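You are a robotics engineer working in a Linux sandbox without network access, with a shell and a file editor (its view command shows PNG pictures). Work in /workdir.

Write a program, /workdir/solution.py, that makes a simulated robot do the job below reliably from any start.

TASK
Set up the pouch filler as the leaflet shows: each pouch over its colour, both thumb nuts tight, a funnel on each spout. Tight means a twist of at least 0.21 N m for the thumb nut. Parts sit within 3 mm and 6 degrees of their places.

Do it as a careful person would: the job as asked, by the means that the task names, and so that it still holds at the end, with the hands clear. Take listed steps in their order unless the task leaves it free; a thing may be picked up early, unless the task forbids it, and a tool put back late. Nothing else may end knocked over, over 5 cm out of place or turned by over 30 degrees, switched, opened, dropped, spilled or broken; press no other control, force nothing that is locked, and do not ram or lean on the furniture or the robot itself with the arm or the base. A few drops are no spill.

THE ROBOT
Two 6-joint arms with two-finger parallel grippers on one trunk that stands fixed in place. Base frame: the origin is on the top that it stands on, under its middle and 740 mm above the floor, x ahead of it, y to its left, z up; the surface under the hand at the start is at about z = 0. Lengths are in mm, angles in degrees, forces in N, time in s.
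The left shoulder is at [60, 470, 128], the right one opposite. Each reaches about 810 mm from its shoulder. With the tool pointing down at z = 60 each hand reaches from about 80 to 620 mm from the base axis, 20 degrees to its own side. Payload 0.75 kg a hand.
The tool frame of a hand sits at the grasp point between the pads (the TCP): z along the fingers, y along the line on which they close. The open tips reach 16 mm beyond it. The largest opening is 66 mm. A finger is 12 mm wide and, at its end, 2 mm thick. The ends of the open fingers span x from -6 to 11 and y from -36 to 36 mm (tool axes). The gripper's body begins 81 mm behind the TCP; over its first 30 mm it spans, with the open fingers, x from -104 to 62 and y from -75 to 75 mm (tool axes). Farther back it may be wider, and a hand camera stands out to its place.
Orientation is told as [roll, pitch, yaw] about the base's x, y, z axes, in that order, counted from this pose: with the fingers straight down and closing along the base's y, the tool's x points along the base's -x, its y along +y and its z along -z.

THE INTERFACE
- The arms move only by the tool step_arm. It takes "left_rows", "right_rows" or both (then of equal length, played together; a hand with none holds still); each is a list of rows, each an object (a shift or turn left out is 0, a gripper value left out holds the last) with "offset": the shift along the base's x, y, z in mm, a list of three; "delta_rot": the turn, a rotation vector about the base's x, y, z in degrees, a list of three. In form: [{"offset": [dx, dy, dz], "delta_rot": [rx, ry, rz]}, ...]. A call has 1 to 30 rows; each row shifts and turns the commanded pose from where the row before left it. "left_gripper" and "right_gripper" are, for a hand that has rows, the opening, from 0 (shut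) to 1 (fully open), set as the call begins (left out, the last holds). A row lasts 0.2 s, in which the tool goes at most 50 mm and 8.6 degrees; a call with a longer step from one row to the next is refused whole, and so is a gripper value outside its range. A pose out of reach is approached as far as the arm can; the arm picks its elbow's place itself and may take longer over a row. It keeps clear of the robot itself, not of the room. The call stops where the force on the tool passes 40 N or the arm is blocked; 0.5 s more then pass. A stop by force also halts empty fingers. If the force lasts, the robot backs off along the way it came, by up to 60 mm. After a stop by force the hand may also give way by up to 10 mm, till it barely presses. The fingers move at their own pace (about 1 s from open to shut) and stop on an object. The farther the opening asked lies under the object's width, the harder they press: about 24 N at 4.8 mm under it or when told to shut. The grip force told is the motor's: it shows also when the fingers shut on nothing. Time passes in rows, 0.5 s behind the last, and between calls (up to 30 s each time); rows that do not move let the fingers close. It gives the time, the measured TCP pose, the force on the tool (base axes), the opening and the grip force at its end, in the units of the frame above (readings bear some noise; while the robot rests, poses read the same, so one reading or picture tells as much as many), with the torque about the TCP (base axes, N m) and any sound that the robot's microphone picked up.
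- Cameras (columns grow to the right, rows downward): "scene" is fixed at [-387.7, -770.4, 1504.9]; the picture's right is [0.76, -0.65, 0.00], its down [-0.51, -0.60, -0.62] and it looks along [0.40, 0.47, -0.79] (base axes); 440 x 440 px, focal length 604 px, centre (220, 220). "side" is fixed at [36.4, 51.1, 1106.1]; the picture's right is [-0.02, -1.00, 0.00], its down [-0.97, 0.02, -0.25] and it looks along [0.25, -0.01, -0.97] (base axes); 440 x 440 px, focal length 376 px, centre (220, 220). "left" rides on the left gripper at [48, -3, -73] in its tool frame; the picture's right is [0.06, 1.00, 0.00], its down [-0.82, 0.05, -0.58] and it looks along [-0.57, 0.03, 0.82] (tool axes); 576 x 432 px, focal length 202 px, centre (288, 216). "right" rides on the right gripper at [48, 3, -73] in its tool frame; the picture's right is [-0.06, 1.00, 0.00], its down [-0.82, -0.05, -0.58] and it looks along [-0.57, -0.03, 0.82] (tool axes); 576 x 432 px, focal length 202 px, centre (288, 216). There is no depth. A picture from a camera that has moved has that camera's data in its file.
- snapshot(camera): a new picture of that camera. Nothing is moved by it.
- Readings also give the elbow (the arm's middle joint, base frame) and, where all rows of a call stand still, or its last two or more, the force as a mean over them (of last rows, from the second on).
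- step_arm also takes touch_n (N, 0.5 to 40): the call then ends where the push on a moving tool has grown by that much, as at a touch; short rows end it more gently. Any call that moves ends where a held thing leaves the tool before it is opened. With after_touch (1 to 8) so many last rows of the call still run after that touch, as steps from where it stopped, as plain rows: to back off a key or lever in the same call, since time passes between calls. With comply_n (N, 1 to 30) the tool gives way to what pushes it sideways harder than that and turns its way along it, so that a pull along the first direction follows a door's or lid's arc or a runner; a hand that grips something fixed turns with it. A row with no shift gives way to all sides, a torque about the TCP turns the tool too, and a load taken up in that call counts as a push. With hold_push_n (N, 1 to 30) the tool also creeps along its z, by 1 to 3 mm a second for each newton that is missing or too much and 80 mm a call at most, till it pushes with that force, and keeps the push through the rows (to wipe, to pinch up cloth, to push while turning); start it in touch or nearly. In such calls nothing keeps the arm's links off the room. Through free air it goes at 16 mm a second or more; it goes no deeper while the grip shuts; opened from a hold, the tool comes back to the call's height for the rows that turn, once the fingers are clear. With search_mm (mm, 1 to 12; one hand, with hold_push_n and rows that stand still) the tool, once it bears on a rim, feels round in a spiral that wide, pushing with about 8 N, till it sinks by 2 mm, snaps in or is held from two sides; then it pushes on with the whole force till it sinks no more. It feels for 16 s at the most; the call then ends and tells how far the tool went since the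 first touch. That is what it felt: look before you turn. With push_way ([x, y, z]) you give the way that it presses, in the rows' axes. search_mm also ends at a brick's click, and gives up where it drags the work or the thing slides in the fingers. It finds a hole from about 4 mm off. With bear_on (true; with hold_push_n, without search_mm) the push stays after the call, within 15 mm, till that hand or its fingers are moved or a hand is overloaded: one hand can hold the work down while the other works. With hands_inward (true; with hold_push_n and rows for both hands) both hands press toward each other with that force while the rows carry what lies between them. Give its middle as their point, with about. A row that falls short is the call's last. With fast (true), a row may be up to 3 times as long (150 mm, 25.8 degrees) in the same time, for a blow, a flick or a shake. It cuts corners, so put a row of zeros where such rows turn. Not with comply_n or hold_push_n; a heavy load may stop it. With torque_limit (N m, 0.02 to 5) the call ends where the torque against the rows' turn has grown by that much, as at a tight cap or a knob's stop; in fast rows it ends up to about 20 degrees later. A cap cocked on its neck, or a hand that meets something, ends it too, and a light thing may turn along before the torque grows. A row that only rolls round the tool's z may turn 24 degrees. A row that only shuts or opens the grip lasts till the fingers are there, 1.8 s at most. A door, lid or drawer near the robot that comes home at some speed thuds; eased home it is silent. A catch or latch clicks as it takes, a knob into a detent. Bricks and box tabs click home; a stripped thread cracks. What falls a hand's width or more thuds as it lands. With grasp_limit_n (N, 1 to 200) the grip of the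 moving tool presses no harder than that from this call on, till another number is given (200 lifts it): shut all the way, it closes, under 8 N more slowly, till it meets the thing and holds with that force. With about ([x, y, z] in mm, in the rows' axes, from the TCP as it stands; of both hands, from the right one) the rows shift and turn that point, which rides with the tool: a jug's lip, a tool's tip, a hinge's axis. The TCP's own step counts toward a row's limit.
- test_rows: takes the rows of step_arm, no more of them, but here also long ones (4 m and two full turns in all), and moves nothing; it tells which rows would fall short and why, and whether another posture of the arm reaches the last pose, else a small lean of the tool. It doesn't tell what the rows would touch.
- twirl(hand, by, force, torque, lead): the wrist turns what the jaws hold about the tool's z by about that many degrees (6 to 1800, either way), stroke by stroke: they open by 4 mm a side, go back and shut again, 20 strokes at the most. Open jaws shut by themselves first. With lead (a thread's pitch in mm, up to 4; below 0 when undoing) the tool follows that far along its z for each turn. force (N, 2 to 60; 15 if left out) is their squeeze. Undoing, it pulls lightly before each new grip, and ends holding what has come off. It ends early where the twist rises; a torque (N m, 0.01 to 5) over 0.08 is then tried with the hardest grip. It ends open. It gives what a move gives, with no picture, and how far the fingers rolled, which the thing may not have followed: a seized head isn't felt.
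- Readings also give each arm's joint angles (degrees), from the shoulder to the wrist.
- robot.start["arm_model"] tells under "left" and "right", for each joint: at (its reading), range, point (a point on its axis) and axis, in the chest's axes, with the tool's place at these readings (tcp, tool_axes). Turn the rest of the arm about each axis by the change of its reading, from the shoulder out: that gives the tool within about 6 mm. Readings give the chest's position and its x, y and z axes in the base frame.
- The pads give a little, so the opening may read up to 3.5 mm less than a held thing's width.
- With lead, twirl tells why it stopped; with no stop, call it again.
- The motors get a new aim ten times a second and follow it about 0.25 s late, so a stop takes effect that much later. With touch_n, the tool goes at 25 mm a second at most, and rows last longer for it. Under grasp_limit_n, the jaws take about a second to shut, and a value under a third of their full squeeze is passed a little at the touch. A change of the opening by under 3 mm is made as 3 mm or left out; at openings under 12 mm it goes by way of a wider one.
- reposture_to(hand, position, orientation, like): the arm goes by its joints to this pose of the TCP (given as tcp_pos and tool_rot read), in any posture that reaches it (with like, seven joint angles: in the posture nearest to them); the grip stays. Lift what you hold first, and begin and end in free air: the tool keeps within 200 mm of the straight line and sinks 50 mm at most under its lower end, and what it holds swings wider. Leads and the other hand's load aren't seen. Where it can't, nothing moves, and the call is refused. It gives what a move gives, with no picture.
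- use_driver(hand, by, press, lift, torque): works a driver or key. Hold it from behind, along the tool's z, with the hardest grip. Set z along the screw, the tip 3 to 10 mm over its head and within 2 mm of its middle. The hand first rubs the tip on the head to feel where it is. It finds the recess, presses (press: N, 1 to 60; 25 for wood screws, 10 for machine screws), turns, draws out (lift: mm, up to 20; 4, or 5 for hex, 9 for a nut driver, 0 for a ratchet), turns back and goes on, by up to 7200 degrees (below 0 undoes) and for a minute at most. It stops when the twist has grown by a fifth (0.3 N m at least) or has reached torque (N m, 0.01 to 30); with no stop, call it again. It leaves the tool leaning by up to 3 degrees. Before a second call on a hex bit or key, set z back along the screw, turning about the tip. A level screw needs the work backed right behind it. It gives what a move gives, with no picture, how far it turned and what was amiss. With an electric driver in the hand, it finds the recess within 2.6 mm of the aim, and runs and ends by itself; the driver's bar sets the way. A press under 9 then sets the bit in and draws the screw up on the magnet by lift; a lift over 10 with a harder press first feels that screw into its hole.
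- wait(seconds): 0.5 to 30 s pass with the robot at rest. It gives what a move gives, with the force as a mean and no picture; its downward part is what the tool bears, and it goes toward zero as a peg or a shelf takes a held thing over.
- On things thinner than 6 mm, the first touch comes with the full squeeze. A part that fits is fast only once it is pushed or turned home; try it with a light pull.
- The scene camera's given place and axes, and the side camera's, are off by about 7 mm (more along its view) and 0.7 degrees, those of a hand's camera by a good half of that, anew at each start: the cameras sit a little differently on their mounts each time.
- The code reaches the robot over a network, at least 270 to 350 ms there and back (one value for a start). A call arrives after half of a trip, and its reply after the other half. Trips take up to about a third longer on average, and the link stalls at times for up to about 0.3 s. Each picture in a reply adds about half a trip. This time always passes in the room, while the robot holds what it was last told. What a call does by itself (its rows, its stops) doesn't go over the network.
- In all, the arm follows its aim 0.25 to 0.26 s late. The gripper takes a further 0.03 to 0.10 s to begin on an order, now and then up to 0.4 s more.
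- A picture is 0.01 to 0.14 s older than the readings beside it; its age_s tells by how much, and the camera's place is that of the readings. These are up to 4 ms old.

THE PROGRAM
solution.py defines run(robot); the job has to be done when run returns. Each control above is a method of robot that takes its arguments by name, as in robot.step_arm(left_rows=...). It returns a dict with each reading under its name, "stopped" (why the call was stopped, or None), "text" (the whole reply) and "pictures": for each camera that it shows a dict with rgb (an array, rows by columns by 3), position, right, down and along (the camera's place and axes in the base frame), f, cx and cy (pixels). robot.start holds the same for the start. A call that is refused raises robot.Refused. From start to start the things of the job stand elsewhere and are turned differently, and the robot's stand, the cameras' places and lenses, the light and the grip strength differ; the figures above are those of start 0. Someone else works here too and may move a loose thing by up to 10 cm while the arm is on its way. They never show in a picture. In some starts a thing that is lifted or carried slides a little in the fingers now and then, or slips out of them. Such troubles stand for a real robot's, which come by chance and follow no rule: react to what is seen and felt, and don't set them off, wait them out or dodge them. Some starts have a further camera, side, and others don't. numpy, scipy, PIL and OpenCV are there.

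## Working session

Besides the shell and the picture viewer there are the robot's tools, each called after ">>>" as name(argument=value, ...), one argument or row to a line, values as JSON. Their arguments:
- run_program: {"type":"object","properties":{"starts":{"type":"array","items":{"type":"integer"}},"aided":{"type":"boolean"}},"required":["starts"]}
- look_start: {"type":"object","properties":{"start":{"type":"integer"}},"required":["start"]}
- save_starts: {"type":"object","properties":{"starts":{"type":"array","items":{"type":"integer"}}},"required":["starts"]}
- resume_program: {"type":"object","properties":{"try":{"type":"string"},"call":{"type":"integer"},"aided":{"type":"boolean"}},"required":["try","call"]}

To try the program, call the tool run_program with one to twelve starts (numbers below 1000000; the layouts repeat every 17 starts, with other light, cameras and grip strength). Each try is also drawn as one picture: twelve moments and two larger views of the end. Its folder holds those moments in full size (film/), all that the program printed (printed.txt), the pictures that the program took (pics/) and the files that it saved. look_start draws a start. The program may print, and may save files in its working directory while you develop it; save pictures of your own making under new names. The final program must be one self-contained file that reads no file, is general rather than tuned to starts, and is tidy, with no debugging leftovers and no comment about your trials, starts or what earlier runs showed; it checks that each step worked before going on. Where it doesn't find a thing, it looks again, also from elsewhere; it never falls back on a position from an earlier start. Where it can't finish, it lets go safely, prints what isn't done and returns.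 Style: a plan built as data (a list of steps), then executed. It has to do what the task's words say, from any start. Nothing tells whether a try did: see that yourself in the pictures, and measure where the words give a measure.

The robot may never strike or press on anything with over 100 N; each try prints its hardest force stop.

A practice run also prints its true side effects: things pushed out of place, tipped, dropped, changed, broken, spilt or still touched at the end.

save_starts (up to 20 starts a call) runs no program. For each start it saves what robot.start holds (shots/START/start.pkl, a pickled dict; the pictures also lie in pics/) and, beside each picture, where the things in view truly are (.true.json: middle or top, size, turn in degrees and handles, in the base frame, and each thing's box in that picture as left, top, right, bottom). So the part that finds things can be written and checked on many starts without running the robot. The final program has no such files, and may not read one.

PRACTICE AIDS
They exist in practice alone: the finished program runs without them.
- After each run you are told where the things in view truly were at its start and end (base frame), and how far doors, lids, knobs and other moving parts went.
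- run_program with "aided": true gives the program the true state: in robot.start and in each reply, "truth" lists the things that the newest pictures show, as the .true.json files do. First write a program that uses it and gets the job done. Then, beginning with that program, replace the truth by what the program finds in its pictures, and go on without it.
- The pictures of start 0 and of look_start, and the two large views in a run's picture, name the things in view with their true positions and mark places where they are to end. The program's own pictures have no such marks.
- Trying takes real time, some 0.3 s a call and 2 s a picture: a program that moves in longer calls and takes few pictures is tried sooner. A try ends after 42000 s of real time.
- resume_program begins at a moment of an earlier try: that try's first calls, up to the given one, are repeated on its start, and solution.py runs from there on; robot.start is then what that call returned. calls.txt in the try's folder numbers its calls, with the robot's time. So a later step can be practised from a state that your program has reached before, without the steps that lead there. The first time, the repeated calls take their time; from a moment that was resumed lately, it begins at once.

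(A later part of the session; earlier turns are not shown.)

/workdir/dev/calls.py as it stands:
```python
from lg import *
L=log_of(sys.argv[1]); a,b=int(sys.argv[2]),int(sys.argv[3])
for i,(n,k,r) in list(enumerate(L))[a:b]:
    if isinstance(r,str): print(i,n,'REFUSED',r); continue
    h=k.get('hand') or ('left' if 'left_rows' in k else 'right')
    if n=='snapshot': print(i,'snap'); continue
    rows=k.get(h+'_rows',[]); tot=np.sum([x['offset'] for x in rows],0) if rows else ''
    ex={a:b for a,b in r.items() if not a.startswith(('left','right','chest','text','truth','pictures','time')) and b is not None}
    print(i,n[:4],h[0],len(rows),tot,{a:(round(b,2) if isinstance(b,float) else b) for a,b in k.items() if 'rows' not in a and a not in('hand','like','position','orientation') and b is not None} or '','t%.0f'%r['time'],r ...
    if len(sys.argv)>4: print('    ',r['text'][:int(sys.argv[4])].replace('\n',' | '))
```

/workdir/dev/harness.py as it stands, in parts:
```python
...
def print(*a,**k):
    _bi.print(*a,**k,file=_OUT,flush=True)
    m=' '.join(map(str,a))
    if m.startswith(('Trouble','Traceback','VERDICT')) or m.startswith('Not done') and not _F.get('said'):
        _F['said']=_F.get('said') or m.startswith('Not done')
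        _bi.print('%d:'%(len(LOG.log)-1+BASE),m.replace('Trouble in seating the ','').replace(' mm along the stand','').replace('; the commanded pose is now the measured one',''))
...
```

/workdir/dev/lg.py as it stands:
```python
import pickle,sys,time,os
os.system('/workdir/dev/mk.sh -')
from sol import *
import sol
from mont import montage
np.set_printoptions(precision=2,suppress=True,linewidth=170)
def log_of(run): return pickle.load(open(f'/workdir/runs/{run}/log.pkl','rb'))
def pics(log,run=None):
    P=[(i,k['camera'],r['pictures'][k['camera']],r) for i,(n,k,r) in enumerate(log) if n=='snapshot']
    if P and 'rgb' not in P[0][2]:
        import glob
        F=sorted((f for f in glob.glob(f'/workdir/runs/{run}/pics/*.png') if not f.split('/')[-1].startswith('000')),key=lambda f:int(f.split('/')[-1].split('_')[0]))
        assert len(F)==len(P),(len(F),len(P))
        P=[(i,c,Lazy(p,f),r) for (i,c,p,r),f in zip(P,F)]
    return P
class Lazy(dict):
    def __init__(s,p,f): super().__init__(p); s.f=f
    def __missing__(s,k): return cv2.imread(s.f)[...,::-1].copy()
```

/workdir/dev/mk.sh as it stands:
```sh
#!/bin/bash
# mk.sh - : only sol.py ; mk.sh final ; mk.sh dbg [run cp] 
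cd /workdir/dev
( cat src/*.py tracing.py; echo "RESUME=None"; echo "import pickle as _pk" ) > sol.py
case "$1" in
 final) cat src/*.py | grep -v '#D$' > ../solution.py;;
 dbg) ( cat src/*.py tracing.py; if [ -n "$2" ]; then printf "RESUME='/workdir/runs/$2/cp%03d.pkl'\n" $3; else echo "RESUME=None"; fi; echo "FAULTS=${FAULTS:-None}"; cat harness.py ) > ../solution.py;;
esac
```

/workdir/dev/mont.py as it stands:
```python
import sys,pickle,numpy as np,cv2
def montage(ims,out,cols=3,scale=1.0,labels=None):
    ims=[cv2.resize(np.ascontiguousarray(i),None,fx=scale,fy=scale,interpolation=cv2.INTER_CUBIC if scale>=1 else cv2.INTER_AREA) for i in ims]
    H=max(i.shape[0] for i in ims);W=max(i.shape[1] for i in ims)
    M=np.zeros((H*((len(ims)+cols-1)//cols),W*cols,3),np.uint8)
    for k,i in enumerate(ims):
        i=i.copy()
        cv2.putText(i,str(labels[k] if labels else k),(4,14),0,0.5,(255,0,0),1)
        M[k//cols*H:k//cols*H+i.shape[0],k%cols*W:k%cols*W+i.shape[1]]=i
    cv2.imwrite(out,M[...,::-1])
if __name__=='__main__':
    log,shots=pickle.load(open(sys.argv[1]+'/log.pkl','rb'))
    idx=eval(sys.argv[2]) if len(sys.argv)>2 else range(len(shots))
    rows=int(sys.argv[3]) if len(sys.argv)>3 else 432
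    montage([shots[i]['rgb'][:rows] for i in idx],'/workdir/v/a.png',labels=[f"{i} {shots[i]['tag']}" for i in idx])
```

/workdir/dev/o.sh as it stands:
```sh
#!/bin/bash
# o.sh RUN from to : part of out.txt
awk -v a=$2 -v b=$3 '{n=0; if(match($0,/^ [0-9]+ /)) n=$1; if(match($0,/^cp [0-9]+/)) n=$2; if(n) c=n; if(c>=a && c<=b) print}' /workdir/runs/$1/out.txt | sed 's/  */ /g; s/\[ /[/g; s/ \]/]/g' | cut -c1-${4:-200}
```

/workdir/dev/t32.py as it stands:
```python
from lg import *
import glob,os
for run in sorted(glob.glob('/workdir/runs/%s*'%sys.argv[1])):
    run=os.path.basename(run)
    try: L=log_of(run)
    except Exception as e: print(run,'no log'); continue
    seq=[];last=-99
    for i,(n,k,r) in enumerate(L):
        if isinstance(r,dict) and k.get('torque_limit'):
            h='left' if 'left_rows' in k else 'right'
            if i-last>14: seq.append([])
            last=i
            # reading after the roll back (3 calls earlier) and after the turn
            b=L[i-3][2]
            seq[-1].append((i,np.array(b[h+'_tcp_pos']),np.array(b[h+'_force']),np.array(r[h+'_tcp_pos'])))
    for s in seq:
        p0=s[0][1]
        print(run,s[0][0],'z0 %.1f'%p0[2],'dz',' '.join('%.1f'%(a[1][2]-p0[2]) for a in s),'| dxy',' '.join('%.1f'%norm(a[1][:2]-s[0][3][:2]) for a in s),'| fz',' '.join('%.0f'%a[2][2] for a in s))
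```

```bash
cd /workdir/dev; python3 t32.py 032; grep -h "twists" ../runs/032_*/out.txt | sed 's/  */ /g' | cut -c1-230
```

```text
032_start182 384 z0 156.7 dz 0.0 -0.7 -1.4 -1.8 -2.6 -3.2 | dxy 2.9 0.9 1.1 1.7 1.8 1.8 | fz 0 0 -0 1 -0 0
032_start182 434 z0 153.8 dz 0.0 -0.2 | dxy 1.7 0.6 | fz 1 -0
032_start182 466 z0 153.2 dz 0.0 | dxy 2.3 | fz 0
032_start182 533 z0 152.9 dz 0.0 -0.3 -0.7 -0.9 -1.2 -1.3 -1.4 -1.7 -2.1 | dxy 2.2 0.9 1.7 1.5 1.1 1.6 1.3 0.6 1.1 | fz -1 -1 1 1 2 1 -0 -2 1
032_start183 514 z0 154.0 dz 0.0 -0.4 -1.1 -1.7 -1.9 -2.4 -3.0 -1.9 -2.2 | dxy 0.8 0.4 0.4 0.3 0.7 0.5 0.6 0.8 1.0 | fz -1 -0 -0 0 -1 -0 0 -0 -0
032_start183 630 z0 156.0 dz 0.0 0.2 -0.4 -0.6 -1.1 -1.9 -2.2 -2.8 -3.2 | dxy 1.1 1.1 0.9 0.2 1.0 0.5 1.3 0.6 1.3 | fz -1 0 1 0 0 -1 1 -0 -0
032_start184 464 z0 156.7 dz 0.0 -0.3 -0.2 0.2 0.0 -0.4 -0.7 -0.7 -0.8 | dxy 2.6 0.5 1.4 1.9 1.7 1.5 2.2 1.2 0.3 | fz -0 0 0 1 -1 1 -1 0 -2
032_start184 616 z0 154.3 dz 0.0 -0.3 -0.9 -0.2 0.0 -0.5 -0.6 -1.0 -1.6 | dxy 0.9 0.4 1.0 1.2 0.2 0.4 1.0 1.2 0.2 | fz 1 -0 0 -1 0 -0 1 -0 -0
032_start185 749 z0 155.0 dz 0.0 0.0 0.1 1.2 | dxy 3.9 0.8 1.1 1.4 | fz -1 -0 -0 -2
032_start185 791 z0 158.3 dz 0.0 | dxy 3.2 | fz -1
032_start185 809 z0 156.6 dz 0.0 | dxy 3.3 | fz -2
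032_start185 827 z0 157.0 dz 0.0 | dxy 15.6 | fz 1
032_start185 922 z0 155.2 dz 0.0 -1.1 -1.4 | dxy 1.7 1.3 1.0 | fz 0 -1 -0
032_start185 1007 z0 155.9 dz 0.0 -0.5 -1.0 -1.5 -1.7 -2.6 -2.9 -3.3 -3.2 | dxy 2.9 1.0 0.8 0.8 1.2 1.3 1.8 1.4 2.6 | fz 0 -0 -0 -0 -1 -0 0 -1 -0
032_start186 467 z0 154.4 dz 0.0 -0.5 -0.9 -1.6 -2.1 -1.9 -1.5 -1.9 -2.1 | dxy 2.1 0.3 1.1 1.5 1.7 0.7 1.1 2.1 0.5 | fz -0 -0 0 0 -0 1 0 -0 -0
032_start186 627 z0 159.2 dz 0.0 | dxy 9.7 | fz 0
032_start186 647 z0 156.4 dz 0.0 | dxy 5.2 | fz -1
032_start186 663 z0 156.1 dz 0.0 -0.8 -1.6 -1.1 -1.5 -2.1 -2.1 -2.6 | dxy 8.1 0.5 1.0 1.1 0.8 0.3 0.1 0.1 | fz 0 0 -1 -1 0 -0 -0 0
032_start187 491 z0 155.8 dz 0.0 2.7 -1.6 -1.9 -2.0 -2.0 -1.5 -1.1 -1.2 | dxy 0.6 3.0 8.7 16.8 15.0 12.8 12.5 13.0 12.2 | fz -1 -1 -1 0 0 -1 -1 0 0
032_start187 582 z0 152.6 dz 0.0 | dxy 2.9 | fz 2
032_start187 653 z0 155.1 dz 0.0 -0.4 0.6 -0.9 0.6 0.0 -1.1 -1.0 -1.9 | dxy 2.1 0.9 2.5 2.2 1.7 2.2 2.5 1.5 1.7 | fz -1 1 1 -0 -1 1 -1 1 -1
032_start188 729 z0 156.3 dz 0.0 0.2 0.4 -0.1 0.4 -0.7 -0.5 -0.7 -0.7 | dxy 1.7 1.0 1.7 1.7 2.4 2.2 2.8 2.7 3.0 | fz -0 1 -1 -0 0 -1 0 -1 1
032_start188 849 z0 155.8 dz 0.0 0.1 -0.6 -0.4 -0.3 -0.5 0.1 0.0 -0.7 | dxy 1.1 0.5 1.4 1.2 2.4 2.0 2.0 1.8 3.4 | fz 0 -0 -1 -0 -0 1 0 -0 -0
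032_start189 632 z0 153.7 dz 0.0 -0.7 -1.0 -1.8 0.4 -0.4 -1.0 -1.4 -1.6 | dxy 0.4 0.1 0.5 0.3 0.7 0.1 0.4 0.9 1.3 | fz 0 0 -1 -0 1 -1 -1 -1 2
032_start189 805 z0 158.3 dz 0.0 -1.1 -1.7 -1.0 -1.8 -1.9 -2.2 -2.1 -2.8 | dxy 3.0 0.9 1.1 1.7 1.4 2.0 2.3 3.0 3.2 | fz -0 -1 0 1 -0 0 -0 -0 -0
032_start190 477 z0 153.1 dz 0.0 -0.2 -0.7 -2.2 -1.2 -1.4 -2.0 -2.2 -1.8 | dxy 1.6 0.6 1.4 1.7 0.8 0.8 0.7 1.3 0.9 | fz -0 -0 2 1 2 0 -1 0 1
032_start190 601 z0 155.8 dz 0.0 -0.2 -1.3 -2.3 -3.0 -3.6 -3.5 -3.4 -3.5 | dxy 2.2 0.3 1.1 1.3 1.6 2.2 1.3 1.8 2.4 | fz 1 0 0 -0 -0 -2 0 0 0
032_start191 639 z0 154.7 dz 0.0 -0.4 -0.9 -2.3 -2.9 -3.1 -3.9 -3.1 -3.8 | dxy 4.3 0.5 0.5 3.4 2.0 1.4 1.2 3.1 1.6 | fz 0 0 -0 -1 0 -0 1 -1 0
032_start191 760 z0 156.6 dz 0.0 -1.1 -1.6 -1.7 -2.4 -3.2 -2.4 -3.1 -2.9 | dxy 1.9 1.5 0.3 1.8 2.0 1.3 2.2 1.9 1.0 | fz 1 -1 -0 0 0 -1 0 -1 -0
032_start192 458 z0 155.5 dz 0.0 -0.6 -1.2 -1.6 -2.3 -3.2 -3.4 -3.2 -3.6 | dxy 0.7 0.4 0.9 1.7 0.9 0.5 0.9 0.6 0.9 | fz -1 -0 0 -0 1 0 -0 1 -1
032_start192 582 z0 154.9 dz 0.0 -0.3 -0.5 -1.1 -1.7 -1.9 -2.3 -2.7 -3.2 | dxy 2.4 0.2 1.4 1.1 2.1 1.9 1.7 1.7 2.2 | fz -0 -0 -0 0 -0 -1 -0 -1 -1
032_start193 775 z0 155.4 dz 0.0 -0.4 -1.5 -1.8 -2.4 -3.2 -3.6 -3.8 -3.6 | dxy 1.4 0.6 0.2 1.1 0.6 1.0 0.9 0.4 0.2 | fz 1 -0 0 -0 1 1 -0 -0 1
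032_start193 902 z0 158.2 dz 0.0 -0.1 -0.9 -1.2 -3.1 -3.2 -3.5 -1.4 -2.6 | dxy 2.6 0.3 0.5 0.9 0.5 1.0 1.7 1.7 0.2 | fz 0 -1 -1 0 -0 -1 -0 -2 1
 h1.4 h1.4 h0.4 h0.8 h-0.3 h0.0 h-0.7 h-0.4 h-1.3 h-1.2 h-2.2 h-1.9 h-1.8 h-3.5 h-3.6 h-3.5 h-3.2 h-3.0 h-2.9 h-2.9 h-2.5 h-2.4 h-2.1 h-1.7 h-2.4 h-2.3 h-2.1 h-2.6 h-2.4 h-2.2 twists [0. 0.31 0.33] idle 0.03 0.0
 h1.0 h1.3 h0.8 h1.0 h0.2 h0.7 h0.2 h0.5 h-0.3 h0.2 h-0.6 h0.2 h-0.4 h0.1 h-0.4 h-0.1 h-0.7 h-0.5 twists [0. 0.21 0.29 0.34] idle 0.03 0.0
 h2.0 h2.1 h2.2 h2.0 h1.2 h0.7 h0.8 h0.1 h0.1 h-0.6 h-0.5 h-0.9 h-0.7 h-1.3 h-1.2 h-1.8 h-1.8 h-2.4 h-0.8 h-0.7 h-1.1 h-1.1 twists [0. 0.27 0.3 0.33] idle 0.03 0.0
 h1.2 h1.6 h1.6 h1.8 h1.0 h1.2 h0.7 h1.0 h0.3 h0.5 h-0.4 h-0.3 h-0.9 h-0.6 h-1.3 h-1.2 h-1.8 h-1.6 twists [0. 0.24 0.3 0.31] idle 0.04 0.0
 h1.1 h1.6 h1.1 h1.3 h1.1 h1.4 h0.8 h1.8 h1.2 h1.7 h1.2 h1.3 h0.5 h0.9 h0.7 h0.9 h0.4 h0.8 twists [0. 0.28 0.28 0.32 0.37] idle 0.02 0.0
 h1.9 h2.1 h1.8 h1.2 h1.5 h0.8 h0.9 h1.2 h1.6 h0.5 h1.8 h1.0 h1.3 h1.0 h1.2 h0.5 h0.8 h-0.2 h0.2 twists [0. 0.18 0.27 0.25 0.31 0.36] idle 0.04 0.0
 h1.9 h2.2 h1.7 h1.3 h1.6 h1.0 h1.8 h1.8 h2.1 h2.5 h2.8 h2.5 h3.3 h3.3 h3.7 h3.8 h3.9 h5.8 h3.7 h3.8 h4.5 h3.8 h2.5 h2.8 h2.9 h3.8 h4.6 h4.8 h4.2 twists [0. 0.11 0.11 0.13 0.11 0.13 0.16 0.22 0.22 0.2 ] idle 0.04 -0.10000000000000
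 h0.7 h0.8 h-0.9 h-0.3 h-1.1 h-0.6 twists [0. 0.25 0.3 0.33] idle 0.04 0.0
 h2.2 h1.9 h2.0 h1.2 h1.5 h0.7 h0.9 h0.2 h0.4 h-0.1 h0.2 h-0.2 h-0.7 h-1.1 h-1.0 h-1.6 h-1.5 h-2.1 h-1.5 h-1.4 twists [0. 0.22 0.24 0.33 0.38] idle 0.04 0.0
 h0.0 h0.1 h-0.5 h-0.4 h-1.0 h-0.8 h-1.6 h-1.5 h-2.2 h-2.0 h-2.0 h-2.5 h-2.4 h-2.2 h-2.1 h-1.7 h-2.4 h-2.3 h-2.1 h-1.3 h-1.8 h-1.7 h-2.2 h-2.3 h-2.2 h-1.9 twists [0. 0.24 0.25 0.26 0.34 0.33] idle 0.03 0.0
 h2.9 h2.9 h3.2 h3.2 h3.1 h3.4 twists [0. 0.04 0.07 0.03 0.03 0. 0.06 0.02 0.11 0.11] idle 0.04 0.0
 h4.5 h3.1 h1.4 h1.5 twists [ 0. -0.01 0.06 -0.01 0.05 0.05 0.06 0.02 0.05 0.12] idle 0.04 0.0
 h0.8 h1.0 h-0.0 h0.2 h-0.7 h-0.6 h-1.1 h-0.1 h-0.2 h-0.5 h-1.4 h-1.1 h-1.7 h-1.2 h-2.3 h-1.6 h-1.7 twists [0. 0.3 0.25 0.33 0.37] idle 0.03 0.0
 h1.2 h1.8 h1.6 h2.3 h4.2 h3.2 h3.6 h3.5 h3.5 h5.6 h-0.3 h-0.9 h-0.8 h-1.6 h-0.9 h-1.6 h-0.7 h-1.1 h-0.1 h-1.0 h0.3 h-0.4 h0.3 twists [0. 0.19 0.21 0.3 0.31] idle 0.06 0.0
 h-0.9 h0.3 twists [0. 0.27 0.46] idle 0.04 0.0
 h-0.6 h0.1 h-0.2 h-0.3 h-0.8 h0.7 h-0.4 h-0.8 h-1.9 h-2.1 h2.2 h0.7 h-0.1 h0.1 h-1.2 h-1.0 h-1.7 h-3.4 h-0.9 h-2.1 h-1.8 h-1.8 twists [0. 0.15 0.2 0.24 0.28 0.33] idle 0.04 0.0
 h1.4 h1.5 h1.0 h1.7 h1.2 h2.5 h1.9 h1.2 h2.3 h1.4 h1.1 h1.9 h1.2 h2.6 h0.8 h0.3 h1.0 h0.5 h0.8 h0.5 h0.7 twists [0. 0.24 0.29 0.32] idle 0.04 0.0
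 h2.0 h1.9 h1.3 h1.9 h1.0 h1.2 h0.7 h1.4 h0.6 h1.5 h0.9 h1.3 h0.6 h1.8 h1.2 h1.7 h0.9 h2.1 h1.1 twists [0. 0.25 0.33 0.32] idle 0.06 0.0
 h-0.2 h-0.1 h-0.8 h-0.8 h-1.4 h-1.1 h-2.0 h-1.9 h-2.8 h-2.7 h-2.5 h-2.3 h0.3 h-0.7 h-0.5 h-1.2 h-1.1 h-1.6 h-1.5 h-2.3 h-2.1 h-1.9 h-1.7 twists [0. 0.19 0.33 0.39] idle 0.04 0.0
 h2.6 h2.0 h2.1 h2.4 h2.2 h2.4 h2.0 h2.2 h1.4 h0.7 h0.8 h0.2 h1.5 h0.5 h0.7 h0.3 h0.7 h0.1 h0.4 h-0.3 h0.5 h-0.3 h-0.2 twists [0. 0.23 0.26 0.31 0.32] idle 0.02 0.0
 h2.2 h2.4 h2.6 h2.7 h0.6 h1.0 h0.4 h-0.2 h-0.1 h-0.9 h-1.6 h-2.1 h-1.3 h-0.6 h-1.5 h-0.8 h-1.5 h-1.4 h-1.9 h-1.6 h-2.6 h-1.3 h-1.2 twists [0. 0.25 0.32 0.33] idle 0.04 0.0
 h2.5 h1.5 h1.7 h1.2 h1.5 h0.7 h0.4 h-0.2 h-0.6 h-1.3 h-1.3 h-1.9 h-1.9 h-2.4 h-2.2 h-1.9 h-2.1 h-1.7 h-2.5 h-2.1 h-1.8 h-1.6 h-2.2 h-2.0 h-1.7 twists [0. 0.29 0.3 0.31] idle 0.05 0.3999999999999986
 h2.2 h1.7 h1.9 h1.4 h1.5 h1.0 h1.0 h-0.0 h-0.3 h-0.9 h-0.9 h-1.3 h-1.1 h-1.7 h-1.9 h-2.9 h-2.6 h-1.1 h-1.1 h-1.7 h-1.8 twists [0. 0.16 0.29 0.31] idle 0.04 0.0
 h1.0 h1.3 h-0.1 h0.3 h-0.3 h-0.2 h-0.6 h-0.4 h-1.2 h-1.1 h-1.8 h-1.8 h-2.6 h-2.4 h-2.2 h-2.2 h-1.1 h-1.9 h-1.7 h-2.5 h-1.7 h-1.5 twists [0. 0.27 0.28 0.35] idle 0.03 0.3000000000000007
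 h1.7 h1.8 h1.1 h1.2 h0.5 h0.6 h0.0 h0.2 h-0.7 h-0.5 h-1.5 h-1.4 h-2.1 h-1.8 h-1.6 h-2.4 h-1.6 h-1.4 h-2.2 h-1.9 h-1.8 twists [0. 0.2 0.24 0.31 0.25 0.3 0.44] idle 0.05 0.0
 h1.9 h2.1 h1.9 h1.3 h1.5 h0.9 h1.3 h0.5 h0.7 h-0.0 h0.1 h-0.4 h-0.1 h-0.8 h-0.6 h-1.2 h-0.9 h-1.5 h-1.4 twists [0. 0.28 0.31 0.31] idle 0.03 0.0
 h2.1 h1.9 h2.0 h1.6 h1.6 h0.3 h0.5 h0.0 h0.2 h-0.6 h-0.4 h-1.0 h-1.1 h-1.7 h-1.5 h-2.1 h-1.9 h-2.1 h-1.7 h-2.1 h-2.0 h-1.6 h-1.5 twists [0. 0.18 0.23 0.27 0.3 0.34] idle 0.04 0.0
 h1.5 h1.6 h1.2 h1.5 h0.5 h0.8 h0.3 h0.5 h0.1 h-1.4 h-2.4 h-1.3 h-1.5 h-2.1 h-1.8 h-1.8 h-2.5 h-2.2 h-1.9 h-2.2 h0.4 h-0.1 h-1.0 twists [0. 0.2 0.29 0.37] idle 0.02 0.0
```

```bash
cd /workdir/dev; ./o.sh 032_start185 790 860 220; python3 calls.py 032_start185 825 856 | cut -c1-200
cat > t33.py <<'EOF'
from lg import *
import glob
for run in sys.argv[1:]:
    L=log_of(run); last=None
    for i,(n,k,r) in enumerate(L):
        T=r.get('truth') if isinstance(r,dict) else None
        for t in T or []:
            if 'stand' in t['name']:
                v=(*t['centre'][:2],t['yaw'])
                if last is None or abs(np.subtract(v,last)).max()>=1: print(run,i,v); last=v
EOF
python3 t33.py 032_start187
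```

```text
825 step l 3 [0. 0. 0.] {'grasp_limit_n': 200, 'left_gripper': 0.0} t1630 [357.4, 131.3, 157.2] [-4.3, 0.1, 0.1] w 25.8 32.9 
826 step l 3 [0. 0. 0.] {'left_gripper': 0.0} t1632 [357.4, 131.2, 157.2] [-3.6, 0.6, -0.8] w 25.6 33.1 
827 step l 30 [0. 0. 0.] {'torque_limit': 0.15} t1634 [351.3, 127.2, 157.0] [0.3, -0.6, 0.3] w 21.0 33.5 {'stopped': 'stopped in row 4 (left hand): the torque grew by the amount asked; the commanded p
828 repo l 0   t1634 [351.4, 127.2, 157.0] [-1.5, 0.9, 0.0] w 21.0 32.7 
829 step l 1 [0. 0. 0.]  t1636 [351.2, 127.2, 156.9] [-3.2, 3.2, 1.0] w 21.0 32.7 
830 step l 1 [0. 0. 0.]  t1636 [350.8, 127.5, 156.9] [-5.1, 4.9, 0.5] w 21.0 32.8 
831 step l 1 [0. 0. 0.]  t1638 [350.4, 127.6, 156.8] [-4.7, 4.7, 0.6] w 20.9 33.2 
832 step l 1 [0. 0. 0.]  t1639 [350.0, 127.9, 156.8] [-6.2, 6.9, 0.0] w 20.9 33.1 
833 step l 1 [0. 0. 0.]  t1640 [349.7, 128.4, 156.7] [-5.5, 6.1, 0.9] w 20.9 33.0 
834 step l 1 [0. 0. 0.]  t1641 [349.4, 128.6, 156.6] [-7.3, 6.8, 2.1] w 20.9 33.2 
835 step l 1 [0. 0. 0.]  t1642 [348.8, 128.9, 156.4] [-8.2, 10.1, 4.2] w 20.9 33.2 
836 step l 1 [0. 0. 0.]  t1643 [348.5, 129.2, 156.4] [-8.8, 8.7, 3.7] w 20.9 33.7 
837 step l 1 [0. 0. 0.]  t1644 [348.1, 129.5, 156.8] [-8.0, 9.4, 1.0] w 20.9 33.6 
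838 step l 2 [-3.2   2.29 -0.29]  t1645 [348.1, 129.5, 156.8] [-1.0, 1.0, -0.3] w 20.9 33.8 
839 step l 3 [0. 0. 0.] {'left_gripper': 0.7} t1647 [347.9, 129.7, 156.9] [-1.8, 2.4, -0.4] w 45.8 0.1 
840 step l 2 [-0.18  0.21 -3.31]  t1648 [348.2, 129.4, 157.0] [-0.5, 0.4, 0.4] w 45.8 0.1 
841 step l 2 [ 0.27 -0.31  3.51]  t1649 [348.0, 129.6, 157.8] [-1.6, 1.8, -1.1] w 45.8 0.1 
842 step l 2 [-0.18  0.22 -3.89]  t1650 [348.7, 129.1, 156.1] [1.8, -1.3, 1.5] w 45.8 0.1 
843 step l 2 [ 0.69 -0.53  3.  ]  t1652 [348.3, 129.6, 156.1] [-1.9, 0.7, -1.1] w 45.8 0.0 
844 step l 2 [-0.18  0.22 -2.79]  t1653 [348.5, 129.4, 156.1] [-0.7, 1.2, -0.3] w 45.8 0.1 
845 step l 2 [-0.02  0.08  2.78]  t1654 [348.4, 129.5, 156.2] [-1.5, 2.1, -0.9] w 45.8 0.1 
846 step l 2 [0. 0. 0.]  t1655 [348.8, 129.3, 156.3] [0.2, -0.2, -0.2] w 45.8 0.0 
847 step l 2 [-0.18  0.22 -2.92]  t1656 [349.4, 128.4, 154.6] [1.2, -1.9, 0.6] w 45.8 0.1 
848 step l 2 [ 1.1  -1.24  1.45]  t1658 [349.4, 128.4, 154.6] [-0.4, 0.6, -0.7] w 45.8 0.1 
849 step l 3 [0. 0. 0.] {'grasp_limit_n': 200, 'left_gripper': 0.0} t1660 [355.6, 127.9, 155.9] [6.2, -3.8, -0.3] w 22.3 33.0 
850 step l 3 [0. 0. 0.] {'left_gripper': 0.0} t1661 [355.6, 127.9, 155.9] [5.1, -4.2, -0.3] w 22.1 32.8 
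851 step l 2 [ 6.19 -0.47  1.4 ]  t1662 [355.6, 127.8, 155.9] [-0.9, 1.5, -2.8] w 22.0 32.8 
852 step l 3 [0. 0. 0.] {'left_gripper': 0.56} t1664 [356.1, 127.7, 156.4] [0.5, 0.8, -0.1] w 37.0 0.1 
853 step l 5 [-0.28  0.29 13.8 ]  t1666 [355.4, 127.4, 161.4] [-0.2, 0.4, -1.8] w 37.0 0.0 
854 step l 5 [ 1.44  1.86 17.01]  t1667 [356.6, 128.6, 176.3] [0.4, -0.6, -1.1] w 37.0 0.0 
855 step l 7 [-3.39 -1.26 35.09]  t1670 [355.3, 127.0, 212.2] [0.0, -1.4, -0.9] w 37.0 0.0 
032_start187 0 (368.0, 49.0, -89.0)
032_start187 503 (369.0, 49.0, -89.0)
032_start187 517 (373.0, 51.0, -91.0)
032_start187 518 (373.0, 51.0, -90.0)
032_start187 523 (374.0, 51.0, -91.0)
```

```bash
cd /workdir/dev; python3 calls.py 032_start185 738 826 | cut -c1-150 | sed "s/'grasp_limit_n': 200, //; s/_gripper//"
```

```text
738 step l 2 [2.86 2.27 0.02]  t1467 [358.0, 140.1, 171.2] [2.3, -4.1, 0.9] w 45.6 0.1 
739 snap
740 step l 2 [-2.32 -2.05 -8.94]  t1468 [357.0, 139.3, 162.6] [2.8, -3.8, 0.7] w 45.6 0.1 
741 step l 5 [  4.42   2.88 -16.34]  t1470 [358.0, 140.4, 158.5] [0.9, -0.5, 0.8] w 45.6 0.0 
742 step l 2 [ 0.67 -0.23  0.06]  t1471 [358.4, 141.7, 155.3] [-2.0, 1.8, -0.5] w 45.6 0.0 
743 step l 2 [-1.58 -0.86  4.32]  t1473 [358.3, 141.8, 155.3] [-1.4, 2.3, -1.8] w 45.6 0.1 
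744 step l 10 [0. 0. 0.]  t1476 [358.8, 141.9, 155.5] [-0.1, 1.4, 0.0] w 45.6 0.1 
745 step l 2 [-0.2   0.22 -2.4 ]  t1477 [359.5, 141.3, 155.0] [2.0, -0.9, 0.8] w 45.6 0.0 
746 step l 2 [ 1.3  -0.62  2.12]  t1478 [359.4, 141.3, 155.0] [-1.2, 1.1, -1.4] w 45.6 0.1 
747 step l 3 [0. 0. 0.] {'left': 0.0} t1480 [357.1, 139.5, 155.4] [-0.2, -0.2, 1.2] w 27.7 33.1 
748 step l 3 [0. 0. 0.] {'left': 0.0} t1481 [357.1, 139.5, 155.4] [-0.6, -1.6, 1.0] w 27.7 32.6 
749 step l 30 [0. 0. 0.] {'torque_limit': 0.15} t1488 [356.4, 138.8, 154.5] [-2.7, 0.2, 0.8] w 27.7 33.4 
750 step l 2 [-3.1  -2.52 -0.51]  t1490 [356.4, 138.8, 154.5] [1.0, -2.1, 0.0] w 27.7 33.1 
751 step l 3 [0. 0. 0.] {'left': 0.7} t1491 [356.0, 139.2, 154.7] [-0.9, 0.6, -0.9] w 45.6 0.2 
752 step l 12 [0. 0. 0.]  t1495 [357.0, 138.2, 155.0] [1.1, 0.6, -0.1] w 45.6 0.1 
753 step l 3 [0. 0. 0.] {'left': 0.0} t1497 [357.1, 138.9, 155.1] [-0.3, 0.9, -0.4] w 27.7 33.3 
754 step l 3 [0. 0. 0.] {'left': 0.0} t1498 [357.1, 138.9, 155.1] [0.5, 0.4, -0.1] w 27.7 32.8 
755 step l 30 [0. 0. 0.] {'torque_limit': 0.15} t1505 [357.3, 138.9, 154.1] [1.7, -0.8, 0.5] w 27.7 33.5 
756 step l 2 [ 0.9   0.1  -0.39]  t1506 [357.3, 138.9, 154.1] [-0.6, 1.4, 0.1] w 27.7 32.9 
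757 step l 3 [0. 0. 0.] {'left': 0.7} t1508 [357.3, 138.9, 154.3] [-1.0, 1.5, -0.1] w 45.6 0.1 
758 step l 12 [0. 0. 0.]  t1511 [357.5, 139.0, 155.1] [-1.9, 1.2, -0.2] w 45.6 0.1 
759 step l 3 [0. 0. 0.] {'left': 0.0} t1513 [357.1, 138.6, 155.2] [-1.7, 2.1, 0.1] w 27.6 33.6 
760 step l 3 [0. 0. 0.] {'left': 0.0} t1514 [357.1, 138.6, 155.2] [-1.9, 2.2, -0.2] w 27.6 32.7 
761 step l 30 [0. 0. 0.] {'torque_limit': 0.15} t1521 [357.3, 139.2, 154.5] [-0.1, 0.5, -0.2] w 27.6 33.1 
762 step l 2 [-0.01  0.31  0.39]  t1522 [357.3, 139.2, 154.5] [-0.9, 0.2, -0.1] w 27.6 32.9 
763 step l 3 [0. 0. 0.] {'left': 0.7} t1524 [357.3, 139.5, 155.1] [-2.8, 1.7, -1.1] w 45.6 0.1 
764 step l 12 [0. 0. 0.]  t1528 [357.7, 138.4, 155.4] [1.0, -1.1, -0.1] w 45.6 0.0 
765 step l 2 [-0.2   0.22 -2.34]  t1529 [357.8, 138.4, 155.3] [1.0, -1.6, 1.4] w 45.6 0.0 
766 step l 2 [ 0.68 -1.01  3.16]  t1530 [357.5, 138.7, 155.8] [-1.5, 1.7, -1.2] w 45.6 0.0 
767 step l 2 [-0.19  0.22 -2.6 ]  t1531 [357.7, 138.5, 155.9] [-0.3, 0.9, 0.1] w 45.6 0.1 
768 step l 2 [ 0.08 -0.11  3.19]  t1532 [357.4, 138.7, 156.1] [-1.5, 2.1, -1.9] w 45.6 0.1 
769 step l 2 [-0.19  0.21 -2.78]  t1534 [357.7, 138.4, 156.2] [0.9, 0.5, 0.6] w 45.6 0.0 
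770 step l 2 [ 0.18 -0.31  3.08]  t1535 [357.7, 138.4, 156.2] [-0.8, 1.3, -1.5] w 45.6 0.0 
771 step l 3 [0. 0. 0.] {'left': 0.0} t1536 [357.5, 138.4, 156.3] [-1.2, 1.7, -0.4] w 27.6 32.9 
772 step l 3 [0. 0. 0.] {'left': 0.0} t1538 [357.5, 138.4, 156.3] [-1.7, 2.3, 0.0] w 27.6 32.8 
773 step l 30 [0. 0. 0.] {'torque_limit': 0.15} t1545 [357.5, 139.1, 155.8] [-0.5, 2.2, 0.0] w 27.7 32.7 
774 step l 2 [-0.2   0.69 -0.42]  t1546 [357.5, 139.0, 155.8] [-4.5, 2.9, -0.1] w 27.7 33.7 
775 step l 3 [0. 0. 0.] {'left': 0.7} t1548 [357.5, 139.0, 155.8] [-0.1, -0.6, -0.1] w 45.6 0.0 
776 step l 2 [-0.19  0.21 -2.6 ]  t1549 [357.5, 139.0, 155.8] [0.1, 0.5, -0.6] w 45.6 0.0 
777 step l 2 [ 0.19 -0.31  2.6 ]  t1550 [357.4, 139.2, 156.6] [-1.9, 0.7, -1.3] w 45.6 0.0 
778 step l 2 [-0.19  0.22 -3.12]  t1552 [357.8, 138.7, 156.6] [-0.5, -0.3, 0.4] w 45.6 0.1 
779 step l 2 [ 0.47 -0.5   3.93]  t1553 [357.5, 139.1, 156.6] [-0.7, 0.8, -0.6] w 45.6 0.1 
780 step l 2 [-0.18  0.21 -3.12]  t1554 [357.8, 138.8, 156.6] [0.8, -0.3, 0.6] w 45.6 0.1 
781 step l 2 [ 0.18 -0.11  3.12]  t1555 [357.5, 139.0, 156.6] [-1.8, 2.2, -0.8] w 45.6 0.1 
782 step l 12 [0. 0. 0.]  t1559 [357.6, 139.0, 157.0] [-0.6, 0.0, -0.3] w 45.6 0.0 
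783 step l 2 [-0.18  0.21 -3.38]  t1560 [358.5, 138.1, 156.2] [0.0, -1.7, 0.9] w 45.6 0.0 
784 step l 2 [ 0.89 -0.92  3.  ]  t1561 [358.4, 138.2, 157.1] [-2.9, 2.4, -0.1] w 45.6 0.0 
785 step l 2 [-0.19  0.21 -3.44]  t1562 [359.3, 137.2, 157.0] [0.7, -0.3, 1.6] w 45.6 0.0 
786 step l 2 [ 0.97 -1.1   4.27]  t1564 [359.0, 137.6, 157.2] [-1.0, 1.7, -0.4] w 45.6 0.1 
787 step l 2 [-0.18  0.21 -3.51]  t1565 [359.8, 136.8, 157.2] [0.8, -1.5, 1.4] w 45.6 0.0 
788 step l 2 [ 0.68 -0.6   3.72]  t1566 [359.3, 137.3, 158.3] [-1.7, 1.9, -1.3] w 45.6 0.1 
789 step l 3 [0. 0. 0.] {'left': 0.0} t1568 [358.6, 136.3, 158.4] [-1.3, 1.4, -0.4] w 27.7 32.5 
790 step l 3 [0. 0. 0.] {'left': 0.0} t1569 [358.6, 136.3, 158.4] [-1.7, 1.5, 0.1] w 27.7 32.7 
791 step l 30 [0. 0. 0.] {'torque_limit': 0.15} t1577 [360.3, 140.3, 157.4] [-0.2, 0.9, -0.5] w 27.7 33.1 
792 step l 2 [0.5  3.51 0.15]  t1578 [360.3, 140.3, 157.4] [-0.6, 0.9, -0.3] w 27.7 32.7 
793 step l 3 [0. 0. 0.] {'left': 0.7} t1580 [360.4, 140.0, 159.1] [-1.5, 1.7, -0.1] w 45.6 0.0 
794 step l 2 [-0.19  0.22 -4.75]  t1581 [361.5, 139.1, 156.7] [0.7, -0.8, 0.8] w 45.6 0.1 
795 step l 2 [ 1.4  -1.43  4.08]  t1582 [361.1, 139.5, 157.0] [-1.7, 1.6, -1.3] w 45.6 0.0 
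796 step l 2 [-0.18  0.21 -3.39]  t1584 [361.4, 139.3, 157.0] [-0.2, -0.1, 0.2] w 45.6 0.1 
797 step l 2 [ 0.08 -0.    3.68]  t1585 [361.0, 139.6, 157.1] [-2.0, 2.1, -0.5] w 45.6 0.0 
798 step l 2 [-0.18  0.2  -3.46]  t1586 [361.4, 139.2, 157.2] [0.8, -1.0, 0.4] w 45.6 0.0 
799 step l 2 [ 0.18 -0.3   3.66]  t1587 [361.0, 139.7, 157.4] [-1.6, 2.2, -1.2] w 45.6 0.0 
800 step l 10 [0. 0. 0.]  t1590 [361.0, 139.3, 157.8] [-1.2, 1.1, -0.7] w 45.6 0.0 
801 step l 2 [-0.18  0.21 -3.91]  t1591 [362.1, 138.1, 156.8] [1.8, -0.5, 0.2] w 45.6 0.0 
802 step l 2 [ 0.89 -1.31  3.53]  t1592 [362.1, 138.4, 157.1] [-1.1, 0.0, -0.4] w 45.6 0.0 
803 step l 2 [-0.18  0.21 -3.45]  t1594 [363.0, 137.5, 155.9] [1.2, -0.3, 1.5] w 45.6 0.1 
804 step l 2 [ 1.1  -0.82  2.58]  t1595 [362.8, 137.7, 155.8] [-1.4, 1.2, -1.3] w 45.6 0.2 
805 step l 2 [-0.19  0.21 -2.62]  t1596 [362.8, 137.7, 155.9] [-1.3, -0.2, 0.5] w 45.6 0.0 
806 step l 2 [-0.01 -0.01  2.61]  t1597 [363.1, 137.4, 156.6] [-1.6, 1.6, -2.3] w 45.6 0.0 
807 step l 3 [0. 0. 0.] {'left': 0.0} t1599 [358.0, 137.0, 156.8] [-5.6, 5.4, 0.8] w 28.3 32.8 
808 step l 3 [0. 0. 0.] {'left': 0.0} t1601 [358.0, 137.0, 156.8] [-5.0, 4.4, 0.4] w 28.3 33.5 
809 step l 30 [0. 0. 0.] {'torque_limit': 0.15} t1608 [360.3, 139.1, 156.0] [-3.3, 3.5, 0.2] w 28.0 33.2 
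810 step l 2 [-2.5   1.4   0.04]  t1609 [360.3, 139.1, 156.0] [-0.7, 0.8, 0.2] w 28.0 32.5 
811 step l 3 [0. 0. 0.] {'left': 0.7} t1610 [360.3, 139.1, 156.1] [-1.1, 1.1, -0.2] w 46.1 0.0 
812 step l 2 [-0.19  0.21 -2.81]  t1612 [360.4, 139.0, 156.2] [0.0, 0.9, -0.4] w 46.1 0.1 
813 step l 2 [ 0.28 -0.31  3.02]  t1613 [360.3, 139.1, 156.2] [-0.9, 2.0, -0.5] w 46.1 0.1 
814 step l 2 [-0.19  0.21 -2.88]  t1614 [360.6, 138.8, 156.3] [0.8, -0.1, 0.6] w 46.1 0.1 
815 step l 2 [ 0.38 -0.41  2.99]  t1616 [360.2, 139.3, 157.1] [-1.5, 3.6, -0.6] w 46.1 0.0 
816 step l 2 [-0.19  0.21 -3.46]  t1617 [361.1, 138.3, 157.2] [0.8, -1.3, 0.8] w 46.1 0.1 
817 step l 2 [ 0.67 -0.7   4.38]  t1618 [361.1, 138.6, 158.9] [-2.2, 2.3, -0.6] w 46.1 0.1 
818 step l 12 [0. 0. 0.]  t1621 [361.8, 137.5, 157.9] [-0.4, -0.6, -0.1] w 46.1 0.1 
819 step l 2 [-0.18  0.21 -3.98]  t1622 [362.4, 137.0, 157.1] [2.0, -0.7, 1.7] w 46.1 0.0 
820 step l 2 [ 1.48 -1.51  3.92]  t1624 [362.3, 137.4, 158.1] [-0.5, 0.9, -0.5] w 46.1 0.0 
821 step l 2 [-0.18  0.21 -4.11]  t1625 [363.4, 136.3, 156.7] [0.5, -0.8, 0.3] w 46.1 0.1 
822 step l 2 [ 1.19 -0.92  3.74]  t1626 [363.5, 136.3, 157.5] [-0.3, 0.8, -0.1] w 46.1 0.1 
823 step l 2 [-0.19  0.21 -3.73]  t1627 [364.3, 135.3, 156.1] [2.1, -1.5, 1.7] w 46.1 0.1 
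824 step l 2 [ 1.1  -1.22  3.16]  t1628 [364.6, 135.3, 157.0] [0.7, -0.2, 0.8] w 46.1 0.1 
825 step l 3 [0. 0. 0.] {'left': 0.0} t1630 [357.4, 131.3, 157.2] [-4.3, 0.1, 0.1] w 25.8 32.9 
```

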